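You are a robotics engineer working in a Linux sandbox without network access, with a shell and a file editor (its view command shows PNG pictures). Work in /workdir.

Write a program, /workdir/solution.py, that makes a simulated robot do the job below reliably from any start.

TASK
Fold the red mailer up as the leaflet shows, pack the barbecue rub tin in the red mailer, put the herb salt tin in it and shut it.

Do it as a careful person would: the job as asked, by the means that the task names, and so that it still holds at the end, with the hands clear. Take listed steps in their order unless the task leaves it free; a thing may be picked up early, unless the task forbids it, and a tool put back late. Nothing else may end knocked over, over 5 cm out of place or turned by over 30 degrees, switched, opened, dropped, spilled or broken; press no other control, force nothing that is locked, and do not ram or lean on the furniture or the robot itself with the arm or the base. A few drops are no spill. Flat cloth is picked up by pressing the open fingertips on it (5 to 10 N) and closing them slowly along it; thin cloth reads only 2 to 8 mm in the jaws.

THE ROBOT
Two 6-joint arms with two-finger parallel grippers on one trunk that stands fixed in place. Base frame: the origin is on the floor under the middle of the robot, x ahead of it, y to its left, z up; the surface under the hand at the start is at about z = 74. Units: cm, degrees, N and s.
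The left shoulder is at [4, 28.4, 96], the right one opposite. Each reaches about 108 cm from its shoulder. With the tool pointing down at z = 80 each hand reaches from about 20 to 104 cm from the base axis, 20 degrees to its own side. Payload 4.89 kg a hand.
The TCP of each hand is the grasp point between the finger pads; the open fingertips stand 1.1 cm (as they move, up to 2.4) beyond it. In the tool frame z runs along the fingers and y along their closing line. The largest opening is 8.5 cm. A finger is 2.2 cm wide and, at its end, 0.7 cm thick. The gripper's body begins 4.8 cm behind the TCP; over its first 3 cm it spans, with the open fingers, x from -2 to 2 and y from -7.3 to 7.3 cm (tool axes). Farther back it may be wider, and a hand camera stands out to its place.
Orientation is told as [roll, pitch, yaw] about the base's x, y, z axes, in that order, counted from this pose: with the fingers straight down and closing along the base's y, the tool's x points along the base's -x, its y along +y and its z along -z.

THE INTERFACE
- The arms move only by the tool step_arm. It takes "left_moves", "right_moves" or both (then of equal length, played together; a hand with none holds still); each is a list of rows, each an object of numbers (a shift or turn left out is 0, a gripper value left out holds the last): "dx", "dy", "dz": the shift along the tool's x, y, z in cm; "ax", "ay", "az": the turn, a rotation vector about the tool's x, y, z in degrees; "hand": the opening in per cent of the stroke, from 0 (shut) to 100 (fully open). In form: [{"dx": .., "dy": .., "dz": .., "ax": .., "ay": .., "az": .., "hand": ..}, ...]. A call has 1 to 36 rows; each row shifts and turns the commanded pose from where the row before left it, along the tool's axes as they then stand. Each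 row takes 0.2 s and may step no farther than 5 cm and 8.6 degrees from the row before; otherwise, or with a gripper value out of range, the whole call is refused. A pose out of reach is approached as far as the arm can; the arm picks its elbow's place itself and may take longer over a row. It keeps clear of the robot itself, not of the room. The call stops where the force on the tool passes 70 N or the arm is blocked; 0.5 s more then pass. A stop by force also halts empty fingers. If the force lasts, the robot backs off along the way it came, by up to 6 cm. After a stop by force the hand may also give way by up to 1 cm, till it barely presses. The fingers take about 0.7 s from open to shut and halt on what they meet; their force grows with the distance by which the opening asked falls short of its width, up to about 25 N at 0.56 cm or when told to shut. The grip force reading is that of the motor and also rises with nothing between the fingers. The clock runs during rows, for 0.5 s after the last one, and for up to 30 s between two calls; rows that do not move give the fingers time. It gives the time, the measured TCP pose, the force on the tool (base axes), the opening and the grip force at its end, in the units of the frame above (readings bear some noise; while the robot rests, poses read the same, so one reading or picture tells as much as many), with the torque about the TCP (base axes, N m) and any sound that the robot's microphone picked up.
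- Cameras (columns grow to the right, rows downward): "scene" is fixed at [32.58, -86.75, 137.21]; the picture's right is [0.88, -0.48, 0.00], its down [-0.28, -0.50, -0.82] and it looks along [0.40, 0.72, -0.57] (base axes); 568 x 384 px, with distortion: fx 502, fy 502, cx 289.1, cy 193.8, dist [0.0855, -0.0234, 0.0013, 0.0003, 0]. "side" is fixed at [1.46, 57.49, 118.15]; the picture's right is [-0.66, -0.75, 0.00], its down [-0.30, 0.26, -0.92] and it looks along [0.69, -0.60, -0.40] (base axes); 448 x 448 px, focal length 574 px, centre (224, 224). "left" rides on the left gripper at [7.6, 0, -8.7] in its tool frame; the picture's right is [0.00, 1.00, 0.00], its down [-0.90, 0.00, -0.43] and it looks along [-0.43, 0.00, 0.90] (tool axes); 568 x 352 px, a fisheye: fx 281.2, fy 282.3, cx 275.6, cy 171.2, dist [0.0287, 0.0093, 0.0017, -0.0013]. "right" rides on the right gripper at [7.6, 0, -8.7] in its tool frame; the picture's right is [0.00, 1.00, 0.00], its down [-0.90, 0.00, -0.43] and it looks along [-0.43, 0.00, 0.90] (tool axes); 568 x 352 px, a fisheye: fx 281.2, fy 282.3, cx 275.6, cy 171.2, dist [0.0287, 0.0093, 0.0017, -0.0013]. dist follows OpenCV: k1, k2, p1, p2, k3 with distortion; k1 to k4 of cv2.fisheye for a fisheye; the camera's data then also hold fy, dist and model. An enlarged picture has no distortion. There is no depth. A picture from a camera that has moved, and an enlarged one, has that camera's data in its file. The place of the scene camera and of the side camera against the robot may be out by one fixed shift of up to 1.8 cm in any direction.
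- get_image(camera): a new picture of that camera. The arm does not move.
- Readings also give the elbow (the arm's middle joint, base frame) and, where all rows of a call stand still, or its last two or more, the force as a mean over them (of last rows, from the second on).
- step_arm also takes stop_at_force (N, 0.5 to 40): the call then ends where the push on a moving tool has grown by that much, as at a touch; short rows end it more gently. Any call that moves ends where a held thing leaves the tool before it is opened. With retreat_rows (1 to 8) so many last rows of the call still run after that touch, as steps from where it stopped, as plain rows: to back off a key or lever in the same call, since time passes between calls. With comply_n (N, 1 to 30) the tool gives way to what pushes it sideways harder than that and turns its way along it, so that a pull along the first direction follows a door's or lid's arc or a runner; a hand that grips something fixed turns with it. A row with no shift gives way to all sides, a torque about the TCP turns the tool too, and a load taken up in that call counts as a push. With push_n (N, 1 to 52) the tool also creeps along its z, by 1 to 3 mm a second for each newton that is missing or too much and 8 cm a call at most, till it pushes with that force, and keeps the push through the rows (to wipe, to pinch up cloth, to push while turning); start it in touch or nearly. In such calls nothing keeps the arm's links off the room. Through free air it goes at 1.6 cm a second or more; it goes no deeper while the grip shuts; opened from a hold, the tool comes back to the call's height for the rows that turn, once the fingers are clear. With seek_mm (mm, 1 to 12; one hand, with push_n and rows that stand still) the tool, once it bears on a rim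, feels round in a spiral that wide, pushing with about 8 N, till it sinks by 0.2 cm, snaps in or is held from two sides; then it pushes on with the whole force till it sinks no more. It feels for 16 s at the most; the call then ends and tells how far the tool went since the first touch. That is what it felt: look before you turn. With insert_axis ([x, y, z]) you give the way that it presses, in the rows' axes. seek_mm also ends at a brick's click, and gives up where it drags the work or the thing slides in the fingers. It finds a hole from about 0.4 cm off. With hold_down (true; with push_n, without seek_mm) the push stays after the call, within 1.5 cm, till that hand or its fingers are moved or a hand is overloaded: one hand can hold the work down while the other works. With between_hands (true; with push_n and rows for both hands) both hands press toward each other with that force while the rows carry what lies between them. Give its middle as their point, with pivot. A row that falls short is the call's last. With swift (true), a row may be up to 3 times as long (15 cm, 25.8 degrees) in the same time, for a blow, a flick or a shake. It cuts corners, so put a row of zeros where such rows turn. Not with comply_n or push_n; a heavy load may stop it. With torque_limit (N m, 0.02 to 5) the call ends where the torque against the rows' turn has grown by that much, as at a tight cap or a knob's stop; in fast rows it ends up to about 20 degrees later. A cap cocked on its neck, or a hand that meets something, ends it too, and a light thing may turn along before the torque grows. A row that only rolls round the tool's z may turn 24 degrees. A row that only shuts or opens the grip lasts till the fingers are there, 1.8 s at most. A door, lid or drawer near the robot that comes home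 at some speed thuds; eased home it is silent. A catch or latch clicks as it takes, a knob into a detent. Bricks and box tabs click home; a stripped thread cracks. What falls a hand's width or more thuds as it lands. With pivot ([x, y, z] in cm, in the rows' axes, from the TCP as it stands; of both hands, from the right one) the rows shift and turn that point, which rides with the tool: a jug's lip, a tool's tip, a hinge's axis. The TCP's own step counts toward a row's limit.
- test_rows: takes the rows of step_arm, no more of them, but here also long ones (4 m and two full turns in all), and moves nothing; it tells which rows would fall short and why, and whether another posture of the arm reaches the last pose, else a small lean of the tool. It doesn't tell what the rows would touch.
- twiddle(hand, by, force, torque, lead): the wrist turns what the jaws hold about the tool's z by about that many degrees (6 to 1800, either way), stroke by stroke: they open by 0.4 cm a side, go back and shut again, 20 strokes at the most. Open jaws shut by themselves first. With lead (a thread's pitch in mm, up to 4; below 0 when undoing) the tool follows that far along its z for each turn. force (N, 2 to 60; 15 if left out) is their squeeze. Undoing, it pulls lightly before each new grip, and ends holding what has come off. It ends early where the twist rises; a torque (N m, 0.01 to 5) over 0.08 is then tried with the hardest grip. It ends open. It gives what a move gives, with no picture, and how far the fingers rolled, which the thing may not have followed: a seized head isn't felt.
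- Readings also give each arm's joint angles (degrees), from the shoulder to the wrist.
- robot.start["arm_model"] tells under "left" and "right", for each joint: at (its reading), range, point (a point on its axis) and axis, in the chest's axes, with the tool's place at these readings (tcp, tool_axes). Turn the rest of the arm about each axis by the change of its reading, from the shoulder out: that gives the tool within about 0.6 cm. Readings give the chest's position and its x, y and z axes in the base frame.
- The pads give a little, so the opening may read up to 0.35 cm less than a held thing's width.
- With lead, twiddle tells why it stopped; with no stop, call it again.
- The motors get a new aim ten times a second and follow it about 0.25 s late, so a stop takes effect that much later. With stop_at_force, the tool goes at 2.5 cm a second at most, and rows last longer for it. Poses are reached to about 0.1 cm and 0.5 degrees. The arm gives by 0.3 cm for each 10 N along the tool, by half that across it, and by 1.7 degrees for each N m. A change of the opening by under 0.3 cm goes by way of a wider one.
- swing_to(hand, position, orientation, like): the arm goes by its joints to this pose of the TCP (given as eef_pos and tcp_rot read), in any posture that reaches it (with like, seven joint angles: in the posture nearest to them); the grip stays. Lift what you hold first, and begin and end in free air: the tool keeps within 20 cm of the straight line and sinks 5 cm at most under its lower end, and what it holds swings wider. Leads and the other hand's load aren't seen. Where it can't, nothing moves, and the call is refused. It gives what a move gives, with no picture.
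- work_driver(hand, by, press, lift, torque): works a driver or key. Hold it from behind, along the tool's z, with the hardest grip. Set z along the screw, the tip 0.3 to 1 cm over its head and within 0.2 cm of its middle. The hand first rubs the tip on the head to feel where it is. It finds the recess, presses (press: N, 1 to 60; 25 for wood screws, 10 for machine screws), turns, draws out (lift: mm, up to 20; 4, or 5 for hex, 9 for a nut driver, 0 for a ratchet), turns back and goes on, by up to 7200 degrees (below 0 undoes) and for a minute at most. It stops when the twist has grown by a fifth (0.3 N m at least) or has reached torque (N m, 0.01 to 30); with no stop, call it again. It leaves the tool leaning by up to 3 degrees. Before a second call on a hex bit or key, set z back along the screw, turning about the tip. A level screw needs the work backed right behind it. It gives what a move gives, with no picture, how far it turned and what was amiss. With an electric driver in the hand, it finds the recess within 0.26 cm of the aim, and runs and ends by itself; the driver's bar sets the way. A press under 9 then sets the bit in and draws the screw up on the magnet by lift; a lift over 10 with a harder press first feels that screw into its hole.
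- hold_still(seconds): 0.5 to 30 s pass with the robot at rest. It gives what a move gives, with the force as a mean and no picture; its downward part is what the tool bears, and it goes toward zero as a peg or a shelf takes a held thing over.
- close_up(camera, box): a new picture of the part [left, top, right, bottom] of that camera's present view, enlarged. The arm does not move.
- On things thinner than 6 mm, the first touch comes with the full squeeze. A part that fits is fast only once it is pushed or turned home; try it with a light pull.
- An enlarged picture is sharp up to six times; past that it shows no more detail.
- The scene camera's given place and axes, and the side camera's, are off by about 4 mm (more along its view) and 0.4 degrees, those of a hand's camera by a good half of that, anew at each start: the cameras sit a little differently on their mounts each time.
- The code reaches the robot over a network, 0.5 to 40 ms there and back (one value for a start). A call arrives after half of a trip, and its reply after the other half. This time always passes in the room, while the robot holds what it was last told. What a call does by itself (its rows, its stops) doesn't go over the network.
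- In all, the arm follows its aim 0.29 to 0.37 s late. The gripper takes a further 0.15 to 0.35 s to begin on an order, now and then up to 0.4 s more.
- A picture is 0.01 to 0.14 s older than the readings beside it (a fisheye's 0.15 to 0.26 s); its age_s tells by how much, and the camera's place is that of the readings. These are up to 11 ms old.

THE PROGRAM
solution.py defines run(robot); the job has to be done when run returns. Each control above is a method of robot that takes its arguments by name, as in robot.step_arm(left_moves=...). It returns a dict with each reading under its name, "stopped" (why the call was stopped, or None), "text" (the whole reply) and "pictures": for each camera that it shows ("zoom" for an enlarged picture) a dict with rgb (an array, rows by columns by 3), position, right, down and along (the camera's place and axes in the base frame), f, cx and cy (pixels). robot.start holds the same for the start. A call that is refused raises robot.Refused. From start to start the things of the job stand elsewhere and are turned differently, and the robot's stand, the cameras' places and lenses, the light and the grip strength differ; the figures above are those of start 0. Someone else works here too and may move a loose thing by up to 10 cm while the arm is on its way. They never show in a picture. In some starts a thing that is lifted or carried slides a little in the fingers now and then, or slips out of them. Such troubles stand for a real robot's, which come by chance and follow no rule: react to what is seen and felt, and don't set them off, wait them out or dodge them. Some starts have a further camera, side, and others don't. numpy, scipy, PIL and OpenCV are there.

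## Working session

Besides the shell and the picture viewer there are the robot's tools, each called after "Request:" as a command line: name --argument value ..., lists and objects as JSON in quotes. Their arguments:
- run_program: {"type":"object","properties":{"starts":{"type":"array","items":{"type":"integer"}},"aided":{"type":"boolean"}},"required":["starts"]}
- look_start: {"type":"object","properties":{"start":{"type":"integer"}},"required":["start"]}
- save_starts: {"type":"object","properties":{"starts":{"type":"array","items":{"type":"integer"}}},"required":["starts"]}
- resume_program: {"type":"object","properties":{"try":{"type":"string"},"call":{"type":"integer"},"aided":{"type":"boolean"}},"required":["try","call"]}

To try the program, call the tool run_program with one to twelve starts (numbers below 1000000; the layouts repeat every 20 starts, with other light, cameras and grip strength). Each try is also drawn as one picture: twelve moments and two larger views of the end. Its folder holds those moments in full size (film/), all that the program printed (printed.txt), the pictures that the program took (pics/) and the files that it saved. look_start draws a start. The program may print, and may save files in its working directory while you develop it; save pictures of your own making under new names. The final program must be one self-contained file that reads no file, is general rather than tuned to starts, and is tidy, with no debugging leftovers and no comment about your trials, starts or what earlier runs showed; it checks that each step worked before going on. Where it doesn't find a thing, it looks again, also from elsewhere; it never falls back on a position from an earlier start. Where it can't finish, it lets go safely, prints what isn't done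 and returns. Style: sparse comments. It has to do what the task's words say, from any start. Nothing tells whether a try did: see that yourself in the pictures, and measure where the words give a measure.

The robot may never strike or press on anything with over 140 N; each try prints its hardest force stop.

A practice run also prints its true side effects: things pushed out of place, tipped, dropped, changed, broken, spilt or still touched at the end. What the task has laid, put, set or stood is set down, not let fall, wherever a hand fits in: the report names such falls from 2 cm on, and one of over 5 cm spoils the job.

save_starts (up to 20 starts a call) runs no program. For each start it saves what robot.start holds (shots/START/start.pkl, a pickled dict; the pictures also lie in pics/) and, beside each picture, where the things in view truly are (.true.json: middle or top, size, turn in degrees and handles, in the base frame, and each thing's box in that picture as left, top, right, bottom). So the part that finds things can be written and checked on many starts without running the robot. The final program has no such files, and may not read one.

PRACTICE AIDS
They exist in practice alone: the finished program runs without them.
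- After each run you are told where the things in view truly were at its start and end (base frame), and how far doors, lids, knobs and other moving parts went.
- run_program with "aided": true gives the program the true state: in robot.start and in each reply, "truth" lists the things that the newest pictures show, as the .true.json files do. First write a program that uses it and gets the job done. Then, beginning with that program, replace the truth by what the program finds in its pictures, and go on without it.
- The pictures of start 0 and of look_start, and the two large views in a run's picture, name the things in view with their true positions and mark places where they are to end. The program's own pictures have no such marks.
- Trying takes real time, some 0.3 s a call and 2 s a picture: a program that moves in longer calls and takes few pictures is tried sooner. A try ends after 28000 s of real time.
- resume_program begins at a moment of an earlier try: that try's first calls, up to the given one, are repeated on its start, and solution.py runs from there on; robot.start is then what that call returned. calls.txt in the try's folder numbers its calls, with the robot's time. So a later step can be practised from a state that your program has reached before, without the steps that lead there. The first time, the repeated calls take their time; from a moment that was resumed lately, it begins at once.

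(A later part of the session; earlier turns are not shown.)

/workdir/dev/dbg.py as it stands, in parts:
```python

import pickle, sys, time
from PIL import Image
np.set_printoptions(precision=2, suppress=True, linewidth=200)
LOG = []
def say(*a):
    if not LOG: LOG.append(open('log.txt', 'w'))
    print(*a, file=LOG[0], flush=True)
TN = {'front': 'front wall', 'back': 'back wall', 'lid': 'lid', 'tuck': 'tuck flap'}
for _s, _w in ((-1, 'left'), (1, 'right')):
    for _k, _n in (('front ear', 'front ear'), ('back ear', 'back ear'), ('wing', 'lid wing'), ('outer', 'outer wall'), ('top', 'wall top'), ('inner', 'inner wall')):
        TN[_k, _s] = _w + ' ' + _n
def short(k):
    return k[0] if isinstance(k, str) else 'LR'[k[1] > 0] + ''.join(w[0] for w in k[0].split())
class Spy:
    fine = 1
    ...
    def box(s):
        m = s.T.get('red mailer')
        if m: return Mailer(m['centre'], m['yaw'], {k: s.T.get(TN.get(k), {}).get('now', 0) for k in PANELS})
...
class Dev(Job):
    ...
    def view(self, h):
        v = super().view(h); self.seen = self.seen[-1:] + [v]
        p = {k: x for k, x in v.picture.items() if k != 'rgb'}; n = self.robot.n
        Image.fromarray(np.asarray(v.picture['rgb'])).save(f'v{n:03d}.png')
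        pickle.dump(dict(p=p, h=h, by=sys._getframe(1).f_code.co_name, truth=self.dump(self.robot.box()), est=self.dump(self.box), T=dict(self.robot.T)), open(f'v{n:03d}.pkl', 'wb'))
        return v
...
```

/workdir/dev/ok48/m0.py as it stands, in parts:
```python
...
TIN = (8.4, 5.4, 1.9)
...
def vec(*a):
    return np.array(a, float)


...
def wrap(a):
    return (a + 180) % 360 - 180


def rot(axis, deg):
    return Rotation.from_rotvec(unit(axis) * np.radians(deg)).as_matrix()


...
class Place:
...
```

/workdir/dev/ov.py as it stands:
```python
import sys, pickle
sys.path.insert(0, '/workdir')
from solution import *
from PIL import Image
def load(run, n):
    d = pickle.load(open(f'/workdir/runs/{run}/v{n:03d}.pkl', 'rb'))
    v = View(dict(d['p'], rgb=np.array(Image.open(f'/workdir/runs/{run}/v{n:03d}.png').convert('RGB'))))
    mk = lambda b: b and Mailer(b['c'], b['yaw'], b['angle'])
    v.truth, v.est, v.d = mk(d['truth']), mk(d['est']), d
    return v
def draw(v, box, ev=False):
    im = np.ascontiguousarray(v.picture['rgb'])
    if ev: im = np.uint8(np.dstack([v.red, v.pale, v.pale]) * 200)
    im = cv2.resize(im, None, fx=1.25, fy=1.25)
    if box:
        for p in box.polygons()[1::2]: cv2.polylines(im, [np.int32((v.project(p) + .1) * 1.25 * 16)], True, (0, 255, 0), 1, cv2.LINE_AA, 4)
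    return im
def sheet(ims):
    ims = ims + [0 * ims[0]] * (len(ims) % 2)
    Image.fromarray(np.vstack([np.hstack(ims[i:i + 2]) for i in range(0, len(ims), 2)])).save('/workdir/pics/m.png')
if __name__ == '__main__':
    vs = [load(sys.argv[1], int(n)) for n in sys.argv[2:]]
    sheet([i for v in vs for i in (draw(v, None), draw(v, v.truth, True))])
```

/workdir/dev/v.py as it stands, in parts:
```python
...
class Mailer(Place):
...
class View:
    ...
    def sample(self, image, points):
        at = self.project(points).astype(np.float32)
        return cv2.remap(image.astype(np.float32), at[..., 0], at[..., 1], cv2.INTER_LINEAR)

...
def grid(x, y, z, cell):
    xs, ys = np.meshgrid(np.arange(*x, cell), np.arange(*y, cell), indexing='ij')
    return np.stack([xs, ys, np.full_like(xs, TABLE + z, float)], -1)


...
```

View /tmp/chk.png

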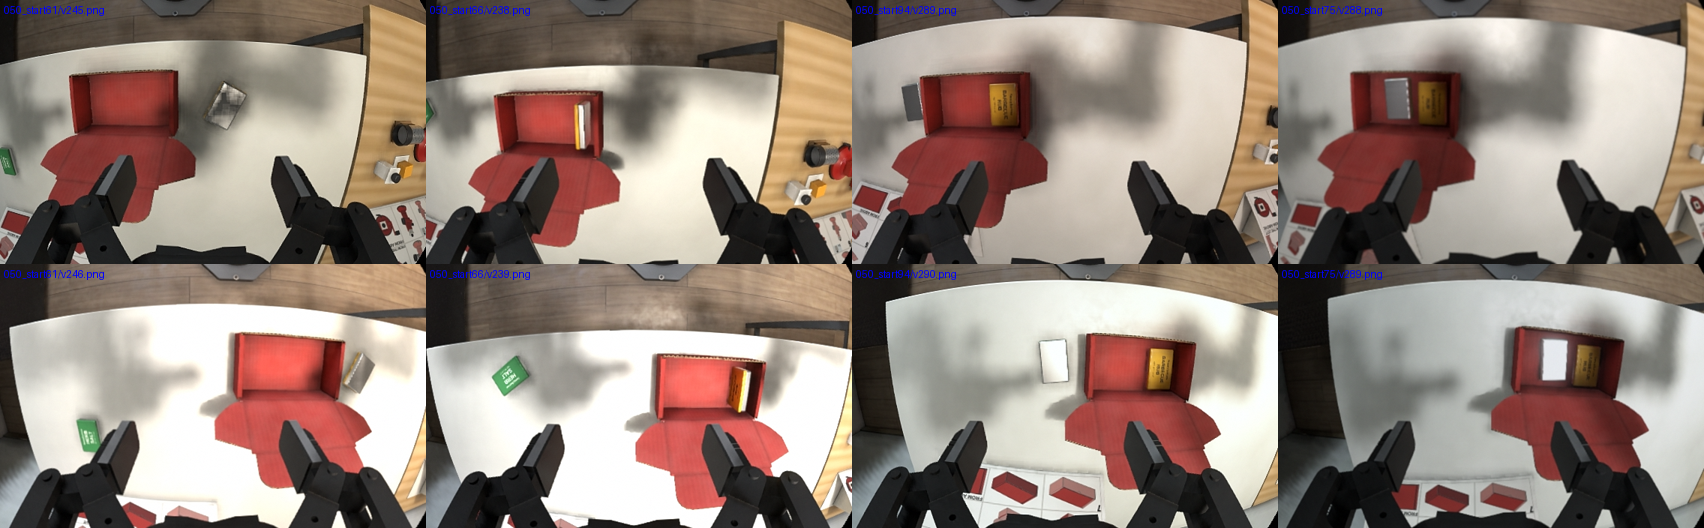

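```bash
cd /workdir; cat > /tmp/t3.py <<'E'
import sys, glob, time; sys.path.insert(0,'/workdir/dev')
from ov import *
np.set_printoptions(precision=2,suppress=True)
def find_outline(view, box, avoid):
    light = cv2.GaussianBlur(np.log(np.asarray(view.picture['rgb']).astype(np.float32) + 40), (0, 0), .8)
    slope = np.hypot(cv2.Sobel(light, -1, 1, 0), cv2.Sobel(light, -1, 0, 1)).max(2) / 8
    points = grid(box.c[0] + vec(-18, 18), box.c[1] + vec(-36, 36), TIN[2], .2)
    edges = view.sample(np.clip(slope / SL, 0, 1) * (view.sample.__self__.red < 2), points)
    free = np.linalg.norm(points - avoid, axis=-1) > 4
    offsets = .2 * np.moveaxis(np.mgrid[-32:33, -32:33], 0, -1)
    best = 0, None
    for yaw in range(0, 180, 4):
        beyond = abs(offsets @ rot(Z, yaw)[:2, :2]) - vec(*TIN[:2]) / 2
        out = beyond.max(-1)
        around = (out > .6) & (out < 1.2)
        score = np.min([cv2.filter2D(edges, -1, side / side.sum()) for side in ((abs(out) < .15) & (beyond.argmax(-1) == k) & (s * (offsets @ rot(Z, yaw)[:2, k]) > 0) for k in (0, 1) for s in (-1, 1))], 0) if MIN else cv2.filter2D(edges, -1, (abs(out) < .15) / (abs(out) < .15).sum())
        score = (score - cv2.filter2D(edges, -1, around / around.sum())) * free
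        if score.max() > best[0]:
            best = score.max(), Place(points.reshape(-1, 3)[score.argmax()], yaw)
    return best
SL=float(sys.argv[1]); MIN=int(sys.argv[2])
for s,name,other in ((61,'barbecue rub tin','herb salt tin'),(66,'barbecue rub tin','herb salt tin'),(94,'herb salt tin','barbecue rub tin'),(75,'herb salt tin','barbecue rub tin')):
    fs=sorted(glob.glob(f'/workdir/runs/050_start{s}/v*.png')); out=[]
    for f in fs[-8:]:
        v=load(f'050_start{s}',int(f[-7:-4])); T=v.d['T']; t=time.time()
        sc,p=find_outline(v,v.est,vec(*T[other]['centre']))
        out.append('%.2f/%.1f/%.0f'%(sc,np.linalg.norm(p.c[:2]-T[name]['centre'][:2]),abs(wrap(2*(p.yaw-T[name]['yaw']))/2)))
    print(s,*out,'%.1fs'%(time.time()-t))
E
for a in ".05 0" ".05 1" ".03 1" ".08 1"; do echo $a; python3 /tmp/t3.py $a; done
```

```text
.05 0
61 0.66/0.4/1 0.57/0.1/1 0.47/10.8/27 0.41/11.2/31 0.58/31.4/27 0.51/37.9/65 0.56/31.2/27 0.47/27.9/61 0.6s
66 0.45/21.2/3 0.53/18.6/83 0.46/5.9/89 0.46/16.0/83 0.47/18.2/1 0.51/2.6/1 0.52/1.8/1 0.50/0.7/1 0.6s
94 0.49/38.8/53 0.46/0.5/1 0.38/25.9/83 0.42/6.9/85 0.55/54.8/83 0.68/0.0/1 0.49/0.4/5 0.47/28.0/5 0.6s
75 0.49/28.4/52 0.46/17.5/4 0.47/0.3/0 0.43/7.7/76 0.62/9.0/0 0.45/7.4/88 0.59/9.4/0 0.44/3.5/88 0.6s
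.05 1
61 0.62/0.2/5 0.55/0.1/1 0.27/11.9/69 0.27/11.7/31 0.46/0.3/3 0.35/0.2/3 0.18/30.5/69 0.42/0.4/3 1.4s
66 0.29/4.5/1 0.43/8.2/1 0.30/3.8/9 0.34/8.0/85 0.42/2.7/3 0.49/2.6/1 0.37/2.1/9 0.46/0.7/1 2.2s
94 0.28/28.6/71 0.42/0.5/1 0.28/25.9/83 0.34/6.8/85 0.47/0.3/3 0.66/0.2/1 0.29/25.0/79 0.24/27.0/85 1.6s
75 0.40/19.9/88 0.28/16.5/84 0.28/1.8/76 0.28/11.8/68 0.50/0.1/0 0.33/7.5/84 0.35/11.0/84 0.25/7.5/84 1.8s
.03 1
61 0.54/0.2/1 0.55/0.2/1 0.27/26.9/11 0.35/11.4/31 0.39/0.5/1 0.33/37.8/61 0.23/4.4/23 0.37/0.1/3 1.8s
66 0.32/4.6/1 0.46/7.3/89 0.32/3.8/9 0.37/8.0/87 0.36/2.9/3 0.40/2.6/1 0.35/1.8/3 0.32/0.7/1 2.0s
94 0.27/2.7/13 0.38/31.4/1 0.27/25.9/83 0.39/6.9/85 0.35/0.3/3 0.57/0.3/1 0.36/23.3/83 0.30/27.0/85 2.0s
75 0.47/19.9/88 0.36/16.5/84 0.30/2.2/72 0.36/11.8/72 0.36/9.2/4 0.38/7.4/84 0.44/11.1/84 0.30/7.2/84 1.6s
.08 1
61 0.66/0.1/1 0.54/0.1/1 0.27/11.9/57 0.21/11.5/31 0.43/0.3/5 0.38/0.4/7 0.13/31.4/27 0.46/0.4/3 1.5s
66 0.26/3.7/9 0.41/8.1/3 0.28/9.3/75 0.34/4.5/3 0.43/1.0/1 0.52/0.6/1 0.39/2.3/5 0.53/0.8/3 1.5s
94 0.27/28.6/75 0.40/0.5/1 0.21/25.6/83 0.28/6.7/81 0.55/0.2/1 0.61/0.2/1 0.23/23.9/75 0.19/27.0/79 1.7s
75 0.34/27.8/76 0.27/8.1/84 0.28/0.2/0 0.25/7.7/76 0.62/0.1/0 0.49/0.3/0 0.19/11.0/84 0.21/3.7/84 2.1s
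```

```bash
cd /workdir; python3 - <<'E'
s=open('/tmp/t3.py').read()
s=s[:s.index('for s,name,other in')]+'''
import pickle
res={}
for run in ('050_start60','050_start71','050_start63','050_start68'):
    for f in sorted(glob.glob(f'/workdir/runs/{run}/v*.pkl')):
        d=pickle.load(open(f,'rb'))
        if d['by'] in ('pick','see_tin') and d['est'] and d['est']['angle']['outer',1]>60:
            v=load(run,int(f[-7:-4])); T=d['T']; cam=v.picture['position']
            name=min(('barbecue rub tin','herb salt tin'),key=lambda n:np.linalg.norm(vec(*T[n]['centre'])-cam)); other=[n for n in ('barbecue rub tin','herb salt tin') if n!=name][0]
            b=Mailer(vec(*T[name]['centre']),0)
            sc,p=find_outline(v,b,vec(*T[other]['centre']))
            res.setdefault((d['by'],round((cam[2]-74)/4)*4),[]).append('%.2f/%.1f'%(sc,np.linalg.norm(p.c[:2]-T[name]['centre'][:2])))
for k,v in res.items(): print(k,*v)
'''
open('/tmp/t4.py','w').write(s)
E
python3 /tmp/t3.py .12 1 & python3 /tmp/t4.py .08 1 > /tmp/a.txt & python3 /tmp/t4.py .12 1 > /tmp/b.txt; wait; cat /tmp/a.txt; echo; cat /tmp/b.txt
```

```text
61 0.60/0.1/1 0.48/0.1/1 0.21/11.9/57 0.18/11.4/35 0.36/0.3/5 0.27/0.2/11 0.11/31.4/27 0.45/0.4/1 2.1s
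66 0.28/14.0/39 0.38/8.0/3 0.26/9.3/71 0.32/4.6/3 0.40/2.5/7 0.54/0.9/3 0.35/2.5/5 0.55/0.8/3 3.0s
94 0.22/39.1/89 0.32/0.5/1 0.17/28.2/61 0.21/6.7/81 0.55/0.2/3 0.45/0.2/1 0.16/23.9/75 0.17/27.0/79 2.1s
75 0.30/27.8/76 0.27/8.1/84 0.19/0.2/0 0.22/8.2/64 0.57/0.1/0 0.63/0.3/0 0.15/4.2/88 0.19/3.6/84 3.2s
('pick', 20) 0.61/0.2 0.71/0.0 0.70/0.2 0.64/0.2 0.69/0.2 0.80/0.0 0.78/0.0 0.76/0.2 0.74/0.2 0.64/0.0 0.70/0.2 0.68/0.2
('pick', 16) 0.49/0.0 0.60/0.0 0.60/0.2 0.50/0.2 0.56/0.2 0.44/0.0 0.66/0.0 0.61/0.2 0.61/0.2 0.54/0.0 0.64/0.2 0.57/0.2
('see_tin', 24) 0.56/0.3 0.55/0.0 0.60/0.0 0.70/0.0 0.61/0.0 0.64/0.0 0.58/0.0 0.37/2.4 0.56/0.0 0.53/0.0 0.65/0.0 0.60/0.0 0.52/0.0 0.62/0.0

('pick', 20) 0.56/0.2 0.68/0.0 0.63/0.2 0.54/0.0 0.61/0.2 0.69/0.2 0.64/0.0 0.65/0.2 0.59/0.2 0.55/0.0 0.59/0.2 0.57/0.2
('pick', 16) 0.46/0.0 0.56/0.0 0.51/0.0 0.38/0.2 0.49/0.2 0.41/0.0 0.50/0.0 0.50/0.2 0.52/0.2 0.46/0.0 0.48/0.2 0.44/0.2
('see_tin', 24) 0.51/0.2 0.54/0.0 0.63/0.0 0.69/0.0 0.61/0.0 0.66/0.0 0.50/0.0 0.32/2.4 0.55/0.0 0.50/0.0 0.55/0.0 0.54/0.0 0.53/0.0 0.62/0.0
```

```bash
cd /workdir && ls -la . dev && wc -l dev/m0.py dev/v.py dev/j.py && cat dev/final.sh dev/mk.sh
```

```text
.:
total 92
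drwxr-xr-x   7 agent agent  4096 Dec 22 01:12 .
drwxr-xr-x  22 root  root   4096 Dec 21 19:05 ..
drwxr-xr-x   7 agent agent  4096 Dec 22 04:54 dev
-rw-r--r--   1 agent agent     0 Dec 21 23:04 log.txt
drwxr-xr-x   2 agent agent  4096 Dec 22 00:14 pics
drwxr-xr-x 120 agent agent  4096 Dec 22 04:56 runs
drwxr-xr-x  22 agent agent  4096 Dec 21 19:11 shots
-rw-r--r--   1 agent agent 54542 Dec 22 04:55 solution.py
drwxr-xr-x   3 agent agent  4096 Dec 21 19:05 start0

dev:
total 300
drwxr-xr-x 7 agent agent  4096 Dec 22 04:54 .
drwxr-xr-x 7 agent agent  4096 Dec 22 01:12 ..
-rw-r--r-- 1 agent agent  1566 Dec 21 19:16 cam.py
-rw-r--r-- 1 agent agent  5056 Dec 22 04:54 dbg.py
-rw-r--r-- 1 agent agent  1208 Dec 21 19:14 e1.py
-rw-r--r-- 1 agent agent  1874 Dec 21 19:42 e2.py
-rw-r--r-- 1 agent agent  1130 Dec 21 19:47 e3.py
-rw-r--r-- 1 agent agent  2256 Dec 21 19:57 e4.py
-rw-r--r-- 1 agent agent  1432 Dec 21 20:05 e5.py
-rw-r--r-- 1 agent agent  5303 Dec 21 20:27 e6.py
-rw-r--r-- 1 agent agent  5790 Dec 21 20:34 e7.py
-rw-r--r-- 1 agent agent  6533 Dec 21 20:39 e8.py
-rw-r--r-- 1 agent agent  1822 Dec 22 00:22 evalv.py
-rw-r--r-- 1 agent agent  2330 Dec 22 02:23 evl.py
-rw-r--r-- 1 agent agent   528 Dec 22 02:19 evl2.py
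-rw-r--r-- 1 agent agent   599 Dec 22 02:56 final.sh
-rw-r--r-- 1 agent agent 45838 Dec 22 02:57 final_a.py
-rw-r--r-- 1 agent agent    45 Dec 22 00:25 full.py
-rw-r--r-- 1 agent agent   357 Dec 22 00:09 head5.py
-rw-r--r-- 1 agent agent  1783 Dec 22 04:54 inj.py
-rw-r--r-- 1 agent agent 29771 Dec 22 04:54 j.py
-rw-r--r-- 1 agent agent 17670 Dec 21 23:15 j_aided_ok.py
-rw-r--r-- 1 agent agent  1363 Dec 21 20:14 kin.py
-rw-r--r-- 1 agent agent   102 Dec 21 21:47 lg.sh
-rw-r--r-- 1 agent agent  3802 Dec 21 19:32 lib0.py
-rw-r--r-- 1 agent agent  7105 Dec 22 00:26 m0.py
-rw-r--r-- 1 agent agent   162 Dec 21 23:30 mk.sh
-rw-r--r-- 1 agent agent  3735 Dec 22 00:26 mock.py
-rw-r--r-- 1 agent agent   509 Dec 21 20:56 mont.py
-rw-r--r-- 1 agent agent   515 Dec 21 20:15 o1.py
-rw-r--r-- 1 agent agent   483 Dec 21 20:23 o2.py
drwxr-xr-x 2 agent agent  4096 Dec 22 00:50 ok37
drwxr-xr-x 2 agent agent  4096 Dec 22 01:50 ok40
drwxr-xr-x 2 agent agent  4096 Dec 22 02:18 ok41
drwxr-xr-x 2 agent agent  4096 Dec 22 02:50 ok42
drwxr-xr-x 2 agent agent  4096 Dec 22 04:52 ok48
-rw-r--r-- 1 agent agent  1118 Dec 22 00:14 ov.py
-rw-r--r-- 1 agent agent   423 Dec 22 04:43 pics.py
-rw-r--r-- 1 agent agent   644 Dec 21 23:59 res.py
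-rw-r--r-- 1 agent agent    45 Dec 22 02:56 run.py
-rw-r--r-- 1 agent agent   712 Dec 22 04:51 seq.py
-rw-r--r-- 1 agent agent   285 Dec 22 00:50 sum.sh
-rw-r--r-- 1 agent agent  1001 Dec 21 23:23 t1.py
-rw-r--r-- 1 agent agent  1127 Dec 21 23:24 t2.py
-rw-r--r-- 1 agent agent  1201 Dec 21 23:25 t3.py
-rw-r--r-- 1 agent agent 10827 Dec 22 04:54 v.py
  191 dev/m0.py
  233 dev/v.py
  615 dev/j.py
 1039 total
cd /workdir
{ cat <<'H'
"""Folds the red mailer as its leaflet shows, packs the two tins and shuts the lid.

The hand cameras' pictures are matched with a hinged model of the blank, and each step is repeated until a new look
shows it done. Card springs back, so every crease is bent well past square and held there for a moment.
On the mailer, u runs along the length and v toward the lid; a panel's angle is 0 when flat and 90 when folded.
"""
H
cat dev/m0.py dev/v.py dev/j.py; printf '\n\ndef run(robot):\n    Job(robot).work()\n'; } > solution.py
python3 -c "import solution"; wc -l solution.py
cd /workdir; cat dev/m0.py dev/v.py dev/j.py dev/dbg.py dev/run.py > solution.py; python3 -c "import solution"; python3 -m pyflakes solution.py 2>/dev/null; date
```

```bash
cd /workdir && cat dev/m0.py
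```

```text
import re
from functools import partial

import cv2
import numpy as np
from scipy.spatial.transform import Rotation

X, Y, Z = np.eye(3)
TABLE = 74.0
CARD = .28
TIN = (8.4, 5.4, 1.9)
TINS = {'barbecue rub tin': 'yellow', 'herb salt tin': 'green'}
HANDS = ('left', 'right')
SIDE = {'left': 1, 'right': -1}
OTHER = {'left': 'right', 'right': 'left'}
STROKE = 8.5
TIP = np.array([0, 0, 2.4])
CORNER = np.array([-1.1, 0, 2.4])


class Failed(Exception):
    pass


def vec(*a):
    return np.array(a, float)


def unit(v):
    return v / np.linalg.norm(v)


def sin(a):
    return np.sin(np.radians(a))


def cos(a):
    return np.cos(np.radians(a))


def wrap(a):
    return (a + 180) % 360 - 180


def rot(axis, deg):
    return Rotation.from_rotvec(unit(axis) * np.radians(deg)).as_matrix()


def tool(camera, toward=X, lean=0):
    """Fingers down with the camera on the given side, then the hand leant over toward a direction."""
    return rot(np.cross(Z, toward), lean) @ np.column_stack([camera, np.cross(camera, Z), -Z])


def at(point, R, gap=0, ref=TIP):
    """Waypoint that puts the tool's point ref on a point, with the fingers gap cm apart."""
    return point - R @ ref, R, gap


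def finger(gap, side):
    """The inner edge of one fingertip in the tool frame."""
    return vec(0, side * gap / 2, np.sqrt(5.715 ** 2 - (gap / 2 - .5) ** 2) - 3.29)


def touching(point, normal, R):
    """Waypoint that sets the shut fingertips on a card whose middle plane runs through the point."""
    return at(point + normal * (.14 + 1.1 * abs(R[:, 0] @ normal) + .7 * abs(R[:, 1] @ normal)), R)


class Place:
    def __init__(self, xy, yaw):
        self.c = vec(xy[0], xy[1], TABLE)
        self.yaw = yaw
        self.R = rot(Z, yaw)
        self.u, self.v = self.R[:, 0], self.R[:, 1]

    def __call__(self, u, v, z=0):
        return self.c + self.R @ vec(u, v, z)

    def local(self, p):
        return (p - self.c) @ self.R


class Arms:
    def __init__(self, robot):
        self.robot = robot
        self.now = robot.start
        self.aim = {h: self.pose(h) for h in HANDS}
        self.clicks = 0

    def note(self, reply):
        self.now = reply
        self.clicks += sum(line.count('click') for line in reply['text'].splitlines() if 'heard' in line)

    def pose(self, h):
        R = Rotation.from_euler('xyz', self.now[h + '_tcp_rot'], degrees=True).as_matrix()
        return vec(*self.now[h + '_eef_pos']), R @ np.diag([-1., 1, -1])

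    def point(self, h, ref=TIP):
        p, R = self.pose(h)
        return p + R @ ref

    def force(self, h):
        return vec(*self.now[h + '_wrist_force'])

    def gap(self, h):
        return self.now[h + '_grip_width']

    def rows(self, h, path, step):
        """Rows that follow the waypoints, each with the number of the waypoint it leads to."""
        rows = []
        p0, R0 = self.aim[h]
        for k, (p, R, gap) in enumerate(path):
            turn = Rotation.from_matrix(R0.T @ R).as_rotvec()
            n = int(max(1, np.ceil(np.linalg.norm(p - p0) / step), np.ceil(np.degrees(np.linalg.norm(turn)) / 8)))
            for _ in range(n):
                values = np.r_[R0.T @ (p - p0) / n, np.degrees(turn) / n]
                row = dict(zip(('dx', 'dy', 'dz', 'ax', 'ay', 'az'), values.tolist()))
                if gap is not None:
                    row['hand'] = float(np.clip(100 * gap / STROKE, 0, 100))
                rows.append((k, row))
                R0 = R0 @ Rotation.from_rotvec(turn / n).as_matrix()
            p0, R0 = p, R
        return rows

    def go(self, paths, step=4.5, rest=0, carrying=False, **options):
        """Plays the hands' paths together. Returns False at an asked-for touch, fails at any other stop."""
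        for _ in range(4):
            rows = {h: self.rows(h, path, step) for h, path in paths.items()}
            n = max(map(len, rows.values())) + rest
            for h, path in paths.items():
                rows[h] += [(len(path) - 1, {})] * (n - len(rows[h]))
            for i in range(0, n, 36):
                self.note(self.robot.step_arm(**{h + '_moves': [row for _, row in rows[h][i:i + 36]] for h in rows}, **options))
                short = {key.split()[0]: str(text) for key, text in self.now.items() if 'out of reach' in key}
                stop = self.now['stopped'] or ' '.join(short.values())
                if stop:
                    break
            for h, path in paths.items():
                self.settle(h, *path[-1][:2], bool(stop) or 'push_n' in options)
            off = max(np.linalg.norm(self.pose(h)[0] - paths[h][-1][0]) for h in paths)
            if not self.now['stopped'] and (off < 2 - bool(short) or 'push_n' in options):
                return True
            if 'as was asked' in stop:
                return False
            if not short and (carrying or 'left the tool' not in stop):
                break
            # The move goes on after a flap has sprung off the fingers, and past a waypoint that is out of reach.
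            row = re.search(r'row (\d+)', stop)
            i = min(n - 1, i + (int(row.group(1)) - 1 if row else 0))
            paths = {h: path[min(rows[h][i][0] + (h in short), len(path) - 1):] for h, path in paths.items()}
        raise Failed(stop or 'a hand fell short of its goal')

    def settle(self, h, goal, R_goal, yielded):
        """Estimates the commanded pose that the next rows will start from."""
        p, R = self.pose(h)
        F = self.force(h)
        if np.linalg.norm(F) > 2.5:
            p = p - .015 * (F + R[:, 2] * (F @ R[:, 2]))
        if yielded or np.linalg.norm(goal - p) > .5:
            self.aim[h] = p, R
        else:
            trust = min(.9, .25 + np.linalg.norm(goal - self.aim[h][0]) / 15)
            error = Rotation.from_matrix(R_goal.T @ R).as_rotvec()
            self.aim[h] = goal + trust * (p - goal), R_goal @ Rotation.from_rotvec(.3 * error).as_matrix()

    def push(self, h, direction, newtons, rows=4, **options):
        axis = (self.pose(h)[1].T @ direction).tolist()
        self.go({h: [self.here(h)]}, rest=rows - 1, push_n=newtons, insert_axis=axis, **options)

    def wait(self, seconds):
        self.note(self.robot.hold_still(seconds=seconds))

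    def here(self, h, shift=0, gap=None):
        p, R = self.aim[h]
        return p + shift, R, gap

    def via(self, h, goal, height):
        """Path up to a height above the table, across, and down to the goal, never winding the wrist past its end."""
        p, R = self.aim[h]
        level = max(min(p[2], TABLE + 26), goal[0][2], TABLE + height)
        top = lambda q: vec(q[0], q[1], level)
        path = [(vec(p[0], p[1], max(p[2], level)), R, None)]
        a, b = (np.degrees(np.arctan2(*self.camera_side(r)[1::-1])) % 360 for r in (R, goal[1]))
        if abs(a - b) > 120:
            path.append((top((p + goal[0]) / 2), tool(vec(cos((a + b) / 2), sin((a + b) / 2), 0)), None))
        return path + [(top(goal[0]), goal[1], goal[2]), goal]

    @staticmethod
    def camera_side(R):
        z = R[:, 2]
        return R[:, 0] - (z - Z) * R[2, 0] / (z[2] - 1)
```

```bash
cd /workdir && cat dev/v.py
```

```text
def mirrored(half):
    return half + [(-u, v) for u, v in half[::-1]]


def net():
    """The blank's panels as name: (parent, hinge point, outward direction, outline), in cm as it lies flat."""
    panels = {
        'base': (None, None, None, mirrored([(10.33, -5.66), (10.33, 5.66)])),
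        'front': ('base', -5.66 * Y, -Y, mirrored([(0, -10.9), (.75, -11.2), (1.05, -11.95), (10, -11.95), (10, -5.66)])),
        'back': ('base', 5.66 * Y, Y, mirrored([(10, 5.66), (10, 11.94)])),
        'lid': ('back', 11.94 * Y, Y, mirrored([(9.19, 11.94), (9.19, 22.6), (8.62, 22.91)])),
        'tuck': ('lid', 22.91 * Y, Y, mirrored([(8.62, 22.91), (8.62, 26.5), (8.1, 27.9), (6.7, 28.5)]))}
    ear = [(10, 5.9), (14.7, 5.9), (15.1, 6.3), (15.1, 10.15), (12.7, 11.5), (10, 11.75)]
    wing = [(9.19, 12.1), (11, 12.8), (12, 13.5), (13, 14.6), (14, 15.9), (14.5, 17), (14.5, 20.3), (9.19, 22.1)]
    strip = lambda a, va, b, vb: [(a, -va), (b, -vb), (b, vb), (a, va)]
    for s in (-1, 1):
        for name, parent, outline in (
                ('front ear', 'front', [(u, -v) for u, v in ear]), ('back ear', 'back', ear), ('wing', 'lid', wing),
                ('outer', 'base', strip(10.33, 5.75, 16.63, 5.65)), ('top', ('outer', s), strip(16.63, 5.65, 17.31, 5.25)),
                ('inner', ('top', s), strip(17.31, 5.25, 23.5, 5))):
            panels[name, s] = parent, s * outline[0][0] * X, s * X, [(s * u, v) for u, v in outline]
    return panels


def faces(outline):
    """Both faces of a panel, with points close enough together for a fisheye."""
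    ring = [p for a, b in zip(outline, outline[1:] + outline[:1])
            for p in np.linspace(a, b, int(np.hypot(*np.subtract(a, b)) / 3) + 1, endpoint=False)]
    return np.array([[(u, v, z) for u, v in ring] for z in (-CARD / 2, CARD / 2)])


PANELS = net()
FACES = {name: faces(panel[3]) for name, panel in PANELS.items()}


class Mailer(Place):
    def __init__(self, xy, yaw, angle=None):
        super().__init__(xy, yaw)
        self.angle = dict.fromkeys(PANELS, 0.) if angle is None else dict(angle)

    def changed(self, free, by):
        other = Mailer(self.c[:2] + by[:2], self.yaw + by[2], self.angle)
        for name, turn in zip(free, by[3:]):
            other.angle[name] += turn
        return other

    def frames(self):
        R = self.R @ rot(X, -self.angle['base'])
        frames = {'base': (R, self(0, 5.66, CARD / 2) - 5.66 * R[:, 1])}
        for name, (parent, hinge, out, _) in PANELS.items():
            if parent:
                R, t = frames[parent]
                bent = R @ cv2.Rodrigues(vec(out[1], -out[0], 0) * np.radians(self.angle[name]))[0]
                frames[name] = bent, t + (R - bent) @ hinge
        return frames

    def on(self, name, u, v):
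        R, t = self.frames()[name]
        return t + R @ vec(u, v, 0)

    def polygons(self):
        return [face for name, (R, t) in self.frames().items() for face in FACES[name] @ R.T + t]

    def slope(self, e):
        return cos(e) * self.v + sin(e) * Z

    def on_lid(self, u, e, r, t=0, q=0):
        """A point r along the lid at elevation e (180 is shut), and q farther along the tuck bent by t."""
        return self(u, 5.66, 6.42) + r * self.slope(e) + q * self.slope(e + t)

    @property
    def elevation(self):
        return self.angle['back'] + self.angle['lid']

    @property
    def stands(self):
        return self.angle['base'] < 10


def large(image, area):
    """The picture without its small patches, such as print and the leaflet's drawings."""
    labels = cv2.connectedComponents((image > 0).astype(np.uint8))[1]
    return (image * (np.bincount(labels.ravel(), image.ravel())[labels] > area)).astype(np.float32)


class View:
    """A hand camera's picture, sorted by colour."""

    def __init__(self, picture):
        self.picture = picture
        rgb = np.asarray(picture['rgb']).astype(np.float32)
        high, low = rgb.max(2), rgb.min(2)
        greyish = low > .7 * high
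        white = np.median(rgb[greyish & (high >= np.percentile(high[greyish], 70))], axis=0) if greyish.any() else vec(200, 200, 200)
        r, g, b = np.moveaxis(cv2.GaussianBlur(rgb, (0, 0), .7) / white, 2, 0).astype(np.float32) + .02
        redness = (r - g - np.maximum(g - b, 0)) / r
        red = np.clip((redness - np.clip(.55 - r / 2, .2, .35)) / .15, 0, 1) * (r > .12)
        pale = (g > .42) & (np.minimum(r, b) > .72 * g) & (red < .5)
        self.red, self.pale = large(red, 1500), large((1 - red) * pale, 2000)
        self.yellow = (g - b > .32 * r) & (r > g) & (g > .5 * r) & (r > .2)
        self.green = (g > 1.2 * r) & (g > 1.1 * b) & (g > .13)
        self.evidence = self.red - self.pale

    def project(self, points):
        p = self.picture
        x, y, z = np.moveaxis((points - p['position']) @ np.column_stack([p['right'], p['down'], p['along']]), -1, 0)
        r = np.hypot(x, y) + 1e-9
        theta = np.minimum(np.arctan2(r, z), 1.5)
        scale = theta * np.polyval([*p['dist'][::-1], 1], theta ** 2) / r
        return np.stack([p['f'] * x * scale + p['cx'], p['fy'] * y * scale + p['cy']], -1)

    def sample(self, image, points):
        at = self.project(points).astype(np.float32)
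        return cv2.remap(image.astype(np.float32), at[..., 0], at[..., 1], cv2.INTER_LINEAR)

    def silhouette(self, polygons):
        mask = np.zeros(self.red.shape, np.uint8)
        pixels = np.round(16 * self.project(np.concatenate(polygons))).astype(np.int32)
        for ring in np.split(pixels, np.cumsum([len(p) for p in polygons[:-1]])):
            cv2.fillPoly(mask, [ring], 1, shift=4)
        return mask

    def score(self, polygons):
        return float(np.vdot(self.silhouette(polygons).astype(np.float32), self.evidence))


def mount_error(view, p, R, gap):
    """How far the camera sits from its given place (tool axes), from where it sees the open fingertips."""
    y, t = gap / 2, np.linspace(0, 1, 8)[:, None]
    edges = ((vec(.7, y, .87), vec(-.9, y, .87), 1.5 * Z), (vec(-1.18, y, .4), vec(-1.18, y, -1.2), -X),
             (vec(1, y + .15, .87), vec(1, y + .6, .87), 1.5 * Z), (vec(1, y + .7, .7), vec(1, y + .7, 0), Y))
    sides = [np.concatenate([(a + t * (b - a) + k * out) * (1, s, 1) for a, b, out in edges for s in (-1, 1)]) for k in (.07, -.07)]
    light = np.log(cv2.GaussianBlur(np.asarray(view.picture['rgb']).max(2).astype(np.float32), (0, 0), .7) + 60)
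    best = np.zeros(3)
    for cell, n in ((.08, 11), (.015, 7)):
        shifts = best + cell * np.mgrid[-n:n + 1, -n:n + 1, -n:n + 1].reshape(3, -1).T
        outside, inside = (view.sample(light, p + (side - shifts[:, None]) @ R.T) for side in sides)
        best = shifts[np.argmax((outside - inside).mean(1))]
    return best


def fit(views, box, free=(), reach=1., finest=.06):
    """Pattern search for the place and the free angles whose silhouette best covers the red."""
    scale = np.r_[1, 1, 3, [10] * len(free)]

    def score(x):
        polygons = box.changed(free, x * scale).polygons()
        return sum(view.score(polygons) for view in views) - 4 * x[3:] @ x[3:]

    def explore(x, best):
        for move in np.eye(len(x)) * reach:
            for trial in (x + move, x - move):
                value = score(trial)
                if value > best:
                    x, best = trial, value
                    break
        return x, best

    x = np.zeros(len(scale))
    best = score(x)
    while reach >= finest:
        ahead, value = explore(x, best)
        if value <= best:
            reach /= 2
        while value > best:
            leap, x, best = 2 * ahead - x, ahead, value
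            ahead, value = explore(leap, score(leap))
    return box.changed(free, x * scale), best


def misfit(views, box):
    """The share of the silhouette that shows bare table, or whose surroundings show red."""
    polygons, wrong, right = box.polygons(), 0, 1
    for view in views:
        mask = view.silhouette(polygons)
        core, rim, halo = cv2.erode(mask, np.ones((5, 5))), cv2.dilate(mask, np.ones((5, 5))), cv2.dilate(mask, np.ones((41, 41)))
        wrong += (view.pale * core).sum() + (view.red * (halo - rim)).sum()
        right += (view.red * mask).sum()
    return (wrong + 100) / right


def grid(x, y, z, cell):
    xs, ys = np.meshgrid(np.arange(*x, cell), np.arange(*y, cell), indexing='ij')
    return np.stack([xs, ys, np.full_like(xs, TABLE + z, float)], -1)


def blobs(mask):
    """The connected parts of a mask, largest first."""
    _, labels, stats, _ = cv2.connectedComponentsWithStats(mask.astype(np.uint8))
    return [labels == k + 1 for k in np.argsort(-stats[1:, cv2.CC_STAT_AREA])[:6]]


def find_blank(views):
    points = grid((20, 110), (-60, 60), 0, 1.)
    red = sum(view.sample(view.evidence, points) for view in views) > .5
    found = blobs(cv2.morphologyEx(red.astype(np.uint8), cv2.MORPH_OPEN, np.ones((5, 5))))
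    if not found:
        return None
    middle = points[found[0]].mean(0)
    guesses = [Mailer(middle - 6.5 * rot(Z, yaw) @ Y, yaw) for yaw in range(0, 360, 30)]
    box = max((fit(views, guess, reach=4, finest=2) for guess in guesses), key=lambda result: result[1])[0]
    return fit(views, box, reach=2)[0]


def find_table(views):
    """The table's near edge and its two ends."""
    points = grid((15, 90), (-90, 90), 0, .5)
    seen = sum(view.sample(np.ones_like(view.red), points) for view in views)
    top = sum(view.sample(view.red + view.pale, points) for view in views)

    def rise(top, seen):
        share = top / (seen + 1e-6)
        step = np.convolve(share, np.r_[np.ones(6), -np.ones(6)], 'valid')
        return 6 + np.argmax(step * (np.minimum(seen[:-11], seen[11:]) > 5))
    near = rise(top[:, 110:250].sum(1), seen[:, 110:250].sum(1))
    top, seen = top[near + 4:near + 40].sum(0), seen[near + 4:near + 40].sum(0)
    right, left = rise(top[:120], seen[:120]), -1 - rise(top[:-121:-1], seen[:-121:-1])
    return points[near, 0, 0], points[0, right, 1], points[0, left, 1]


def find_tin(views, colour):
    """The tin's place, with u along its length, from the view that shows it most like a whole lid."""
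    points, found = grid((20, 105), (-70, 70), TIN[2], .2), []
    for view in views:
        mask = view.sample(getattr(view, colour), points) > .5
        for blob in blobs(cv2.morphologyEx(mask.astype(np.uint8), cv2.MORPH_CLOSE, np.ones((5, 5)))):
            centre, size, yaw = cv2.minAreaRect(points[blob][:, :2].astype(np.float32))
            error = abs(max(size) - TIN[0]) + abs(min(size) - TIN[1])
            if error < 3.5 and blob.sum() * .04 > .55 * size[0] * size[1]:
                found.append((error + np.linalg.norm(view.picture['position'][:2] - centre) / 40, Place(centre, yaw + 90 * (size[0] < size[1]))))
    return min(found, key=lambda f: f[0])[1] if found else None
```

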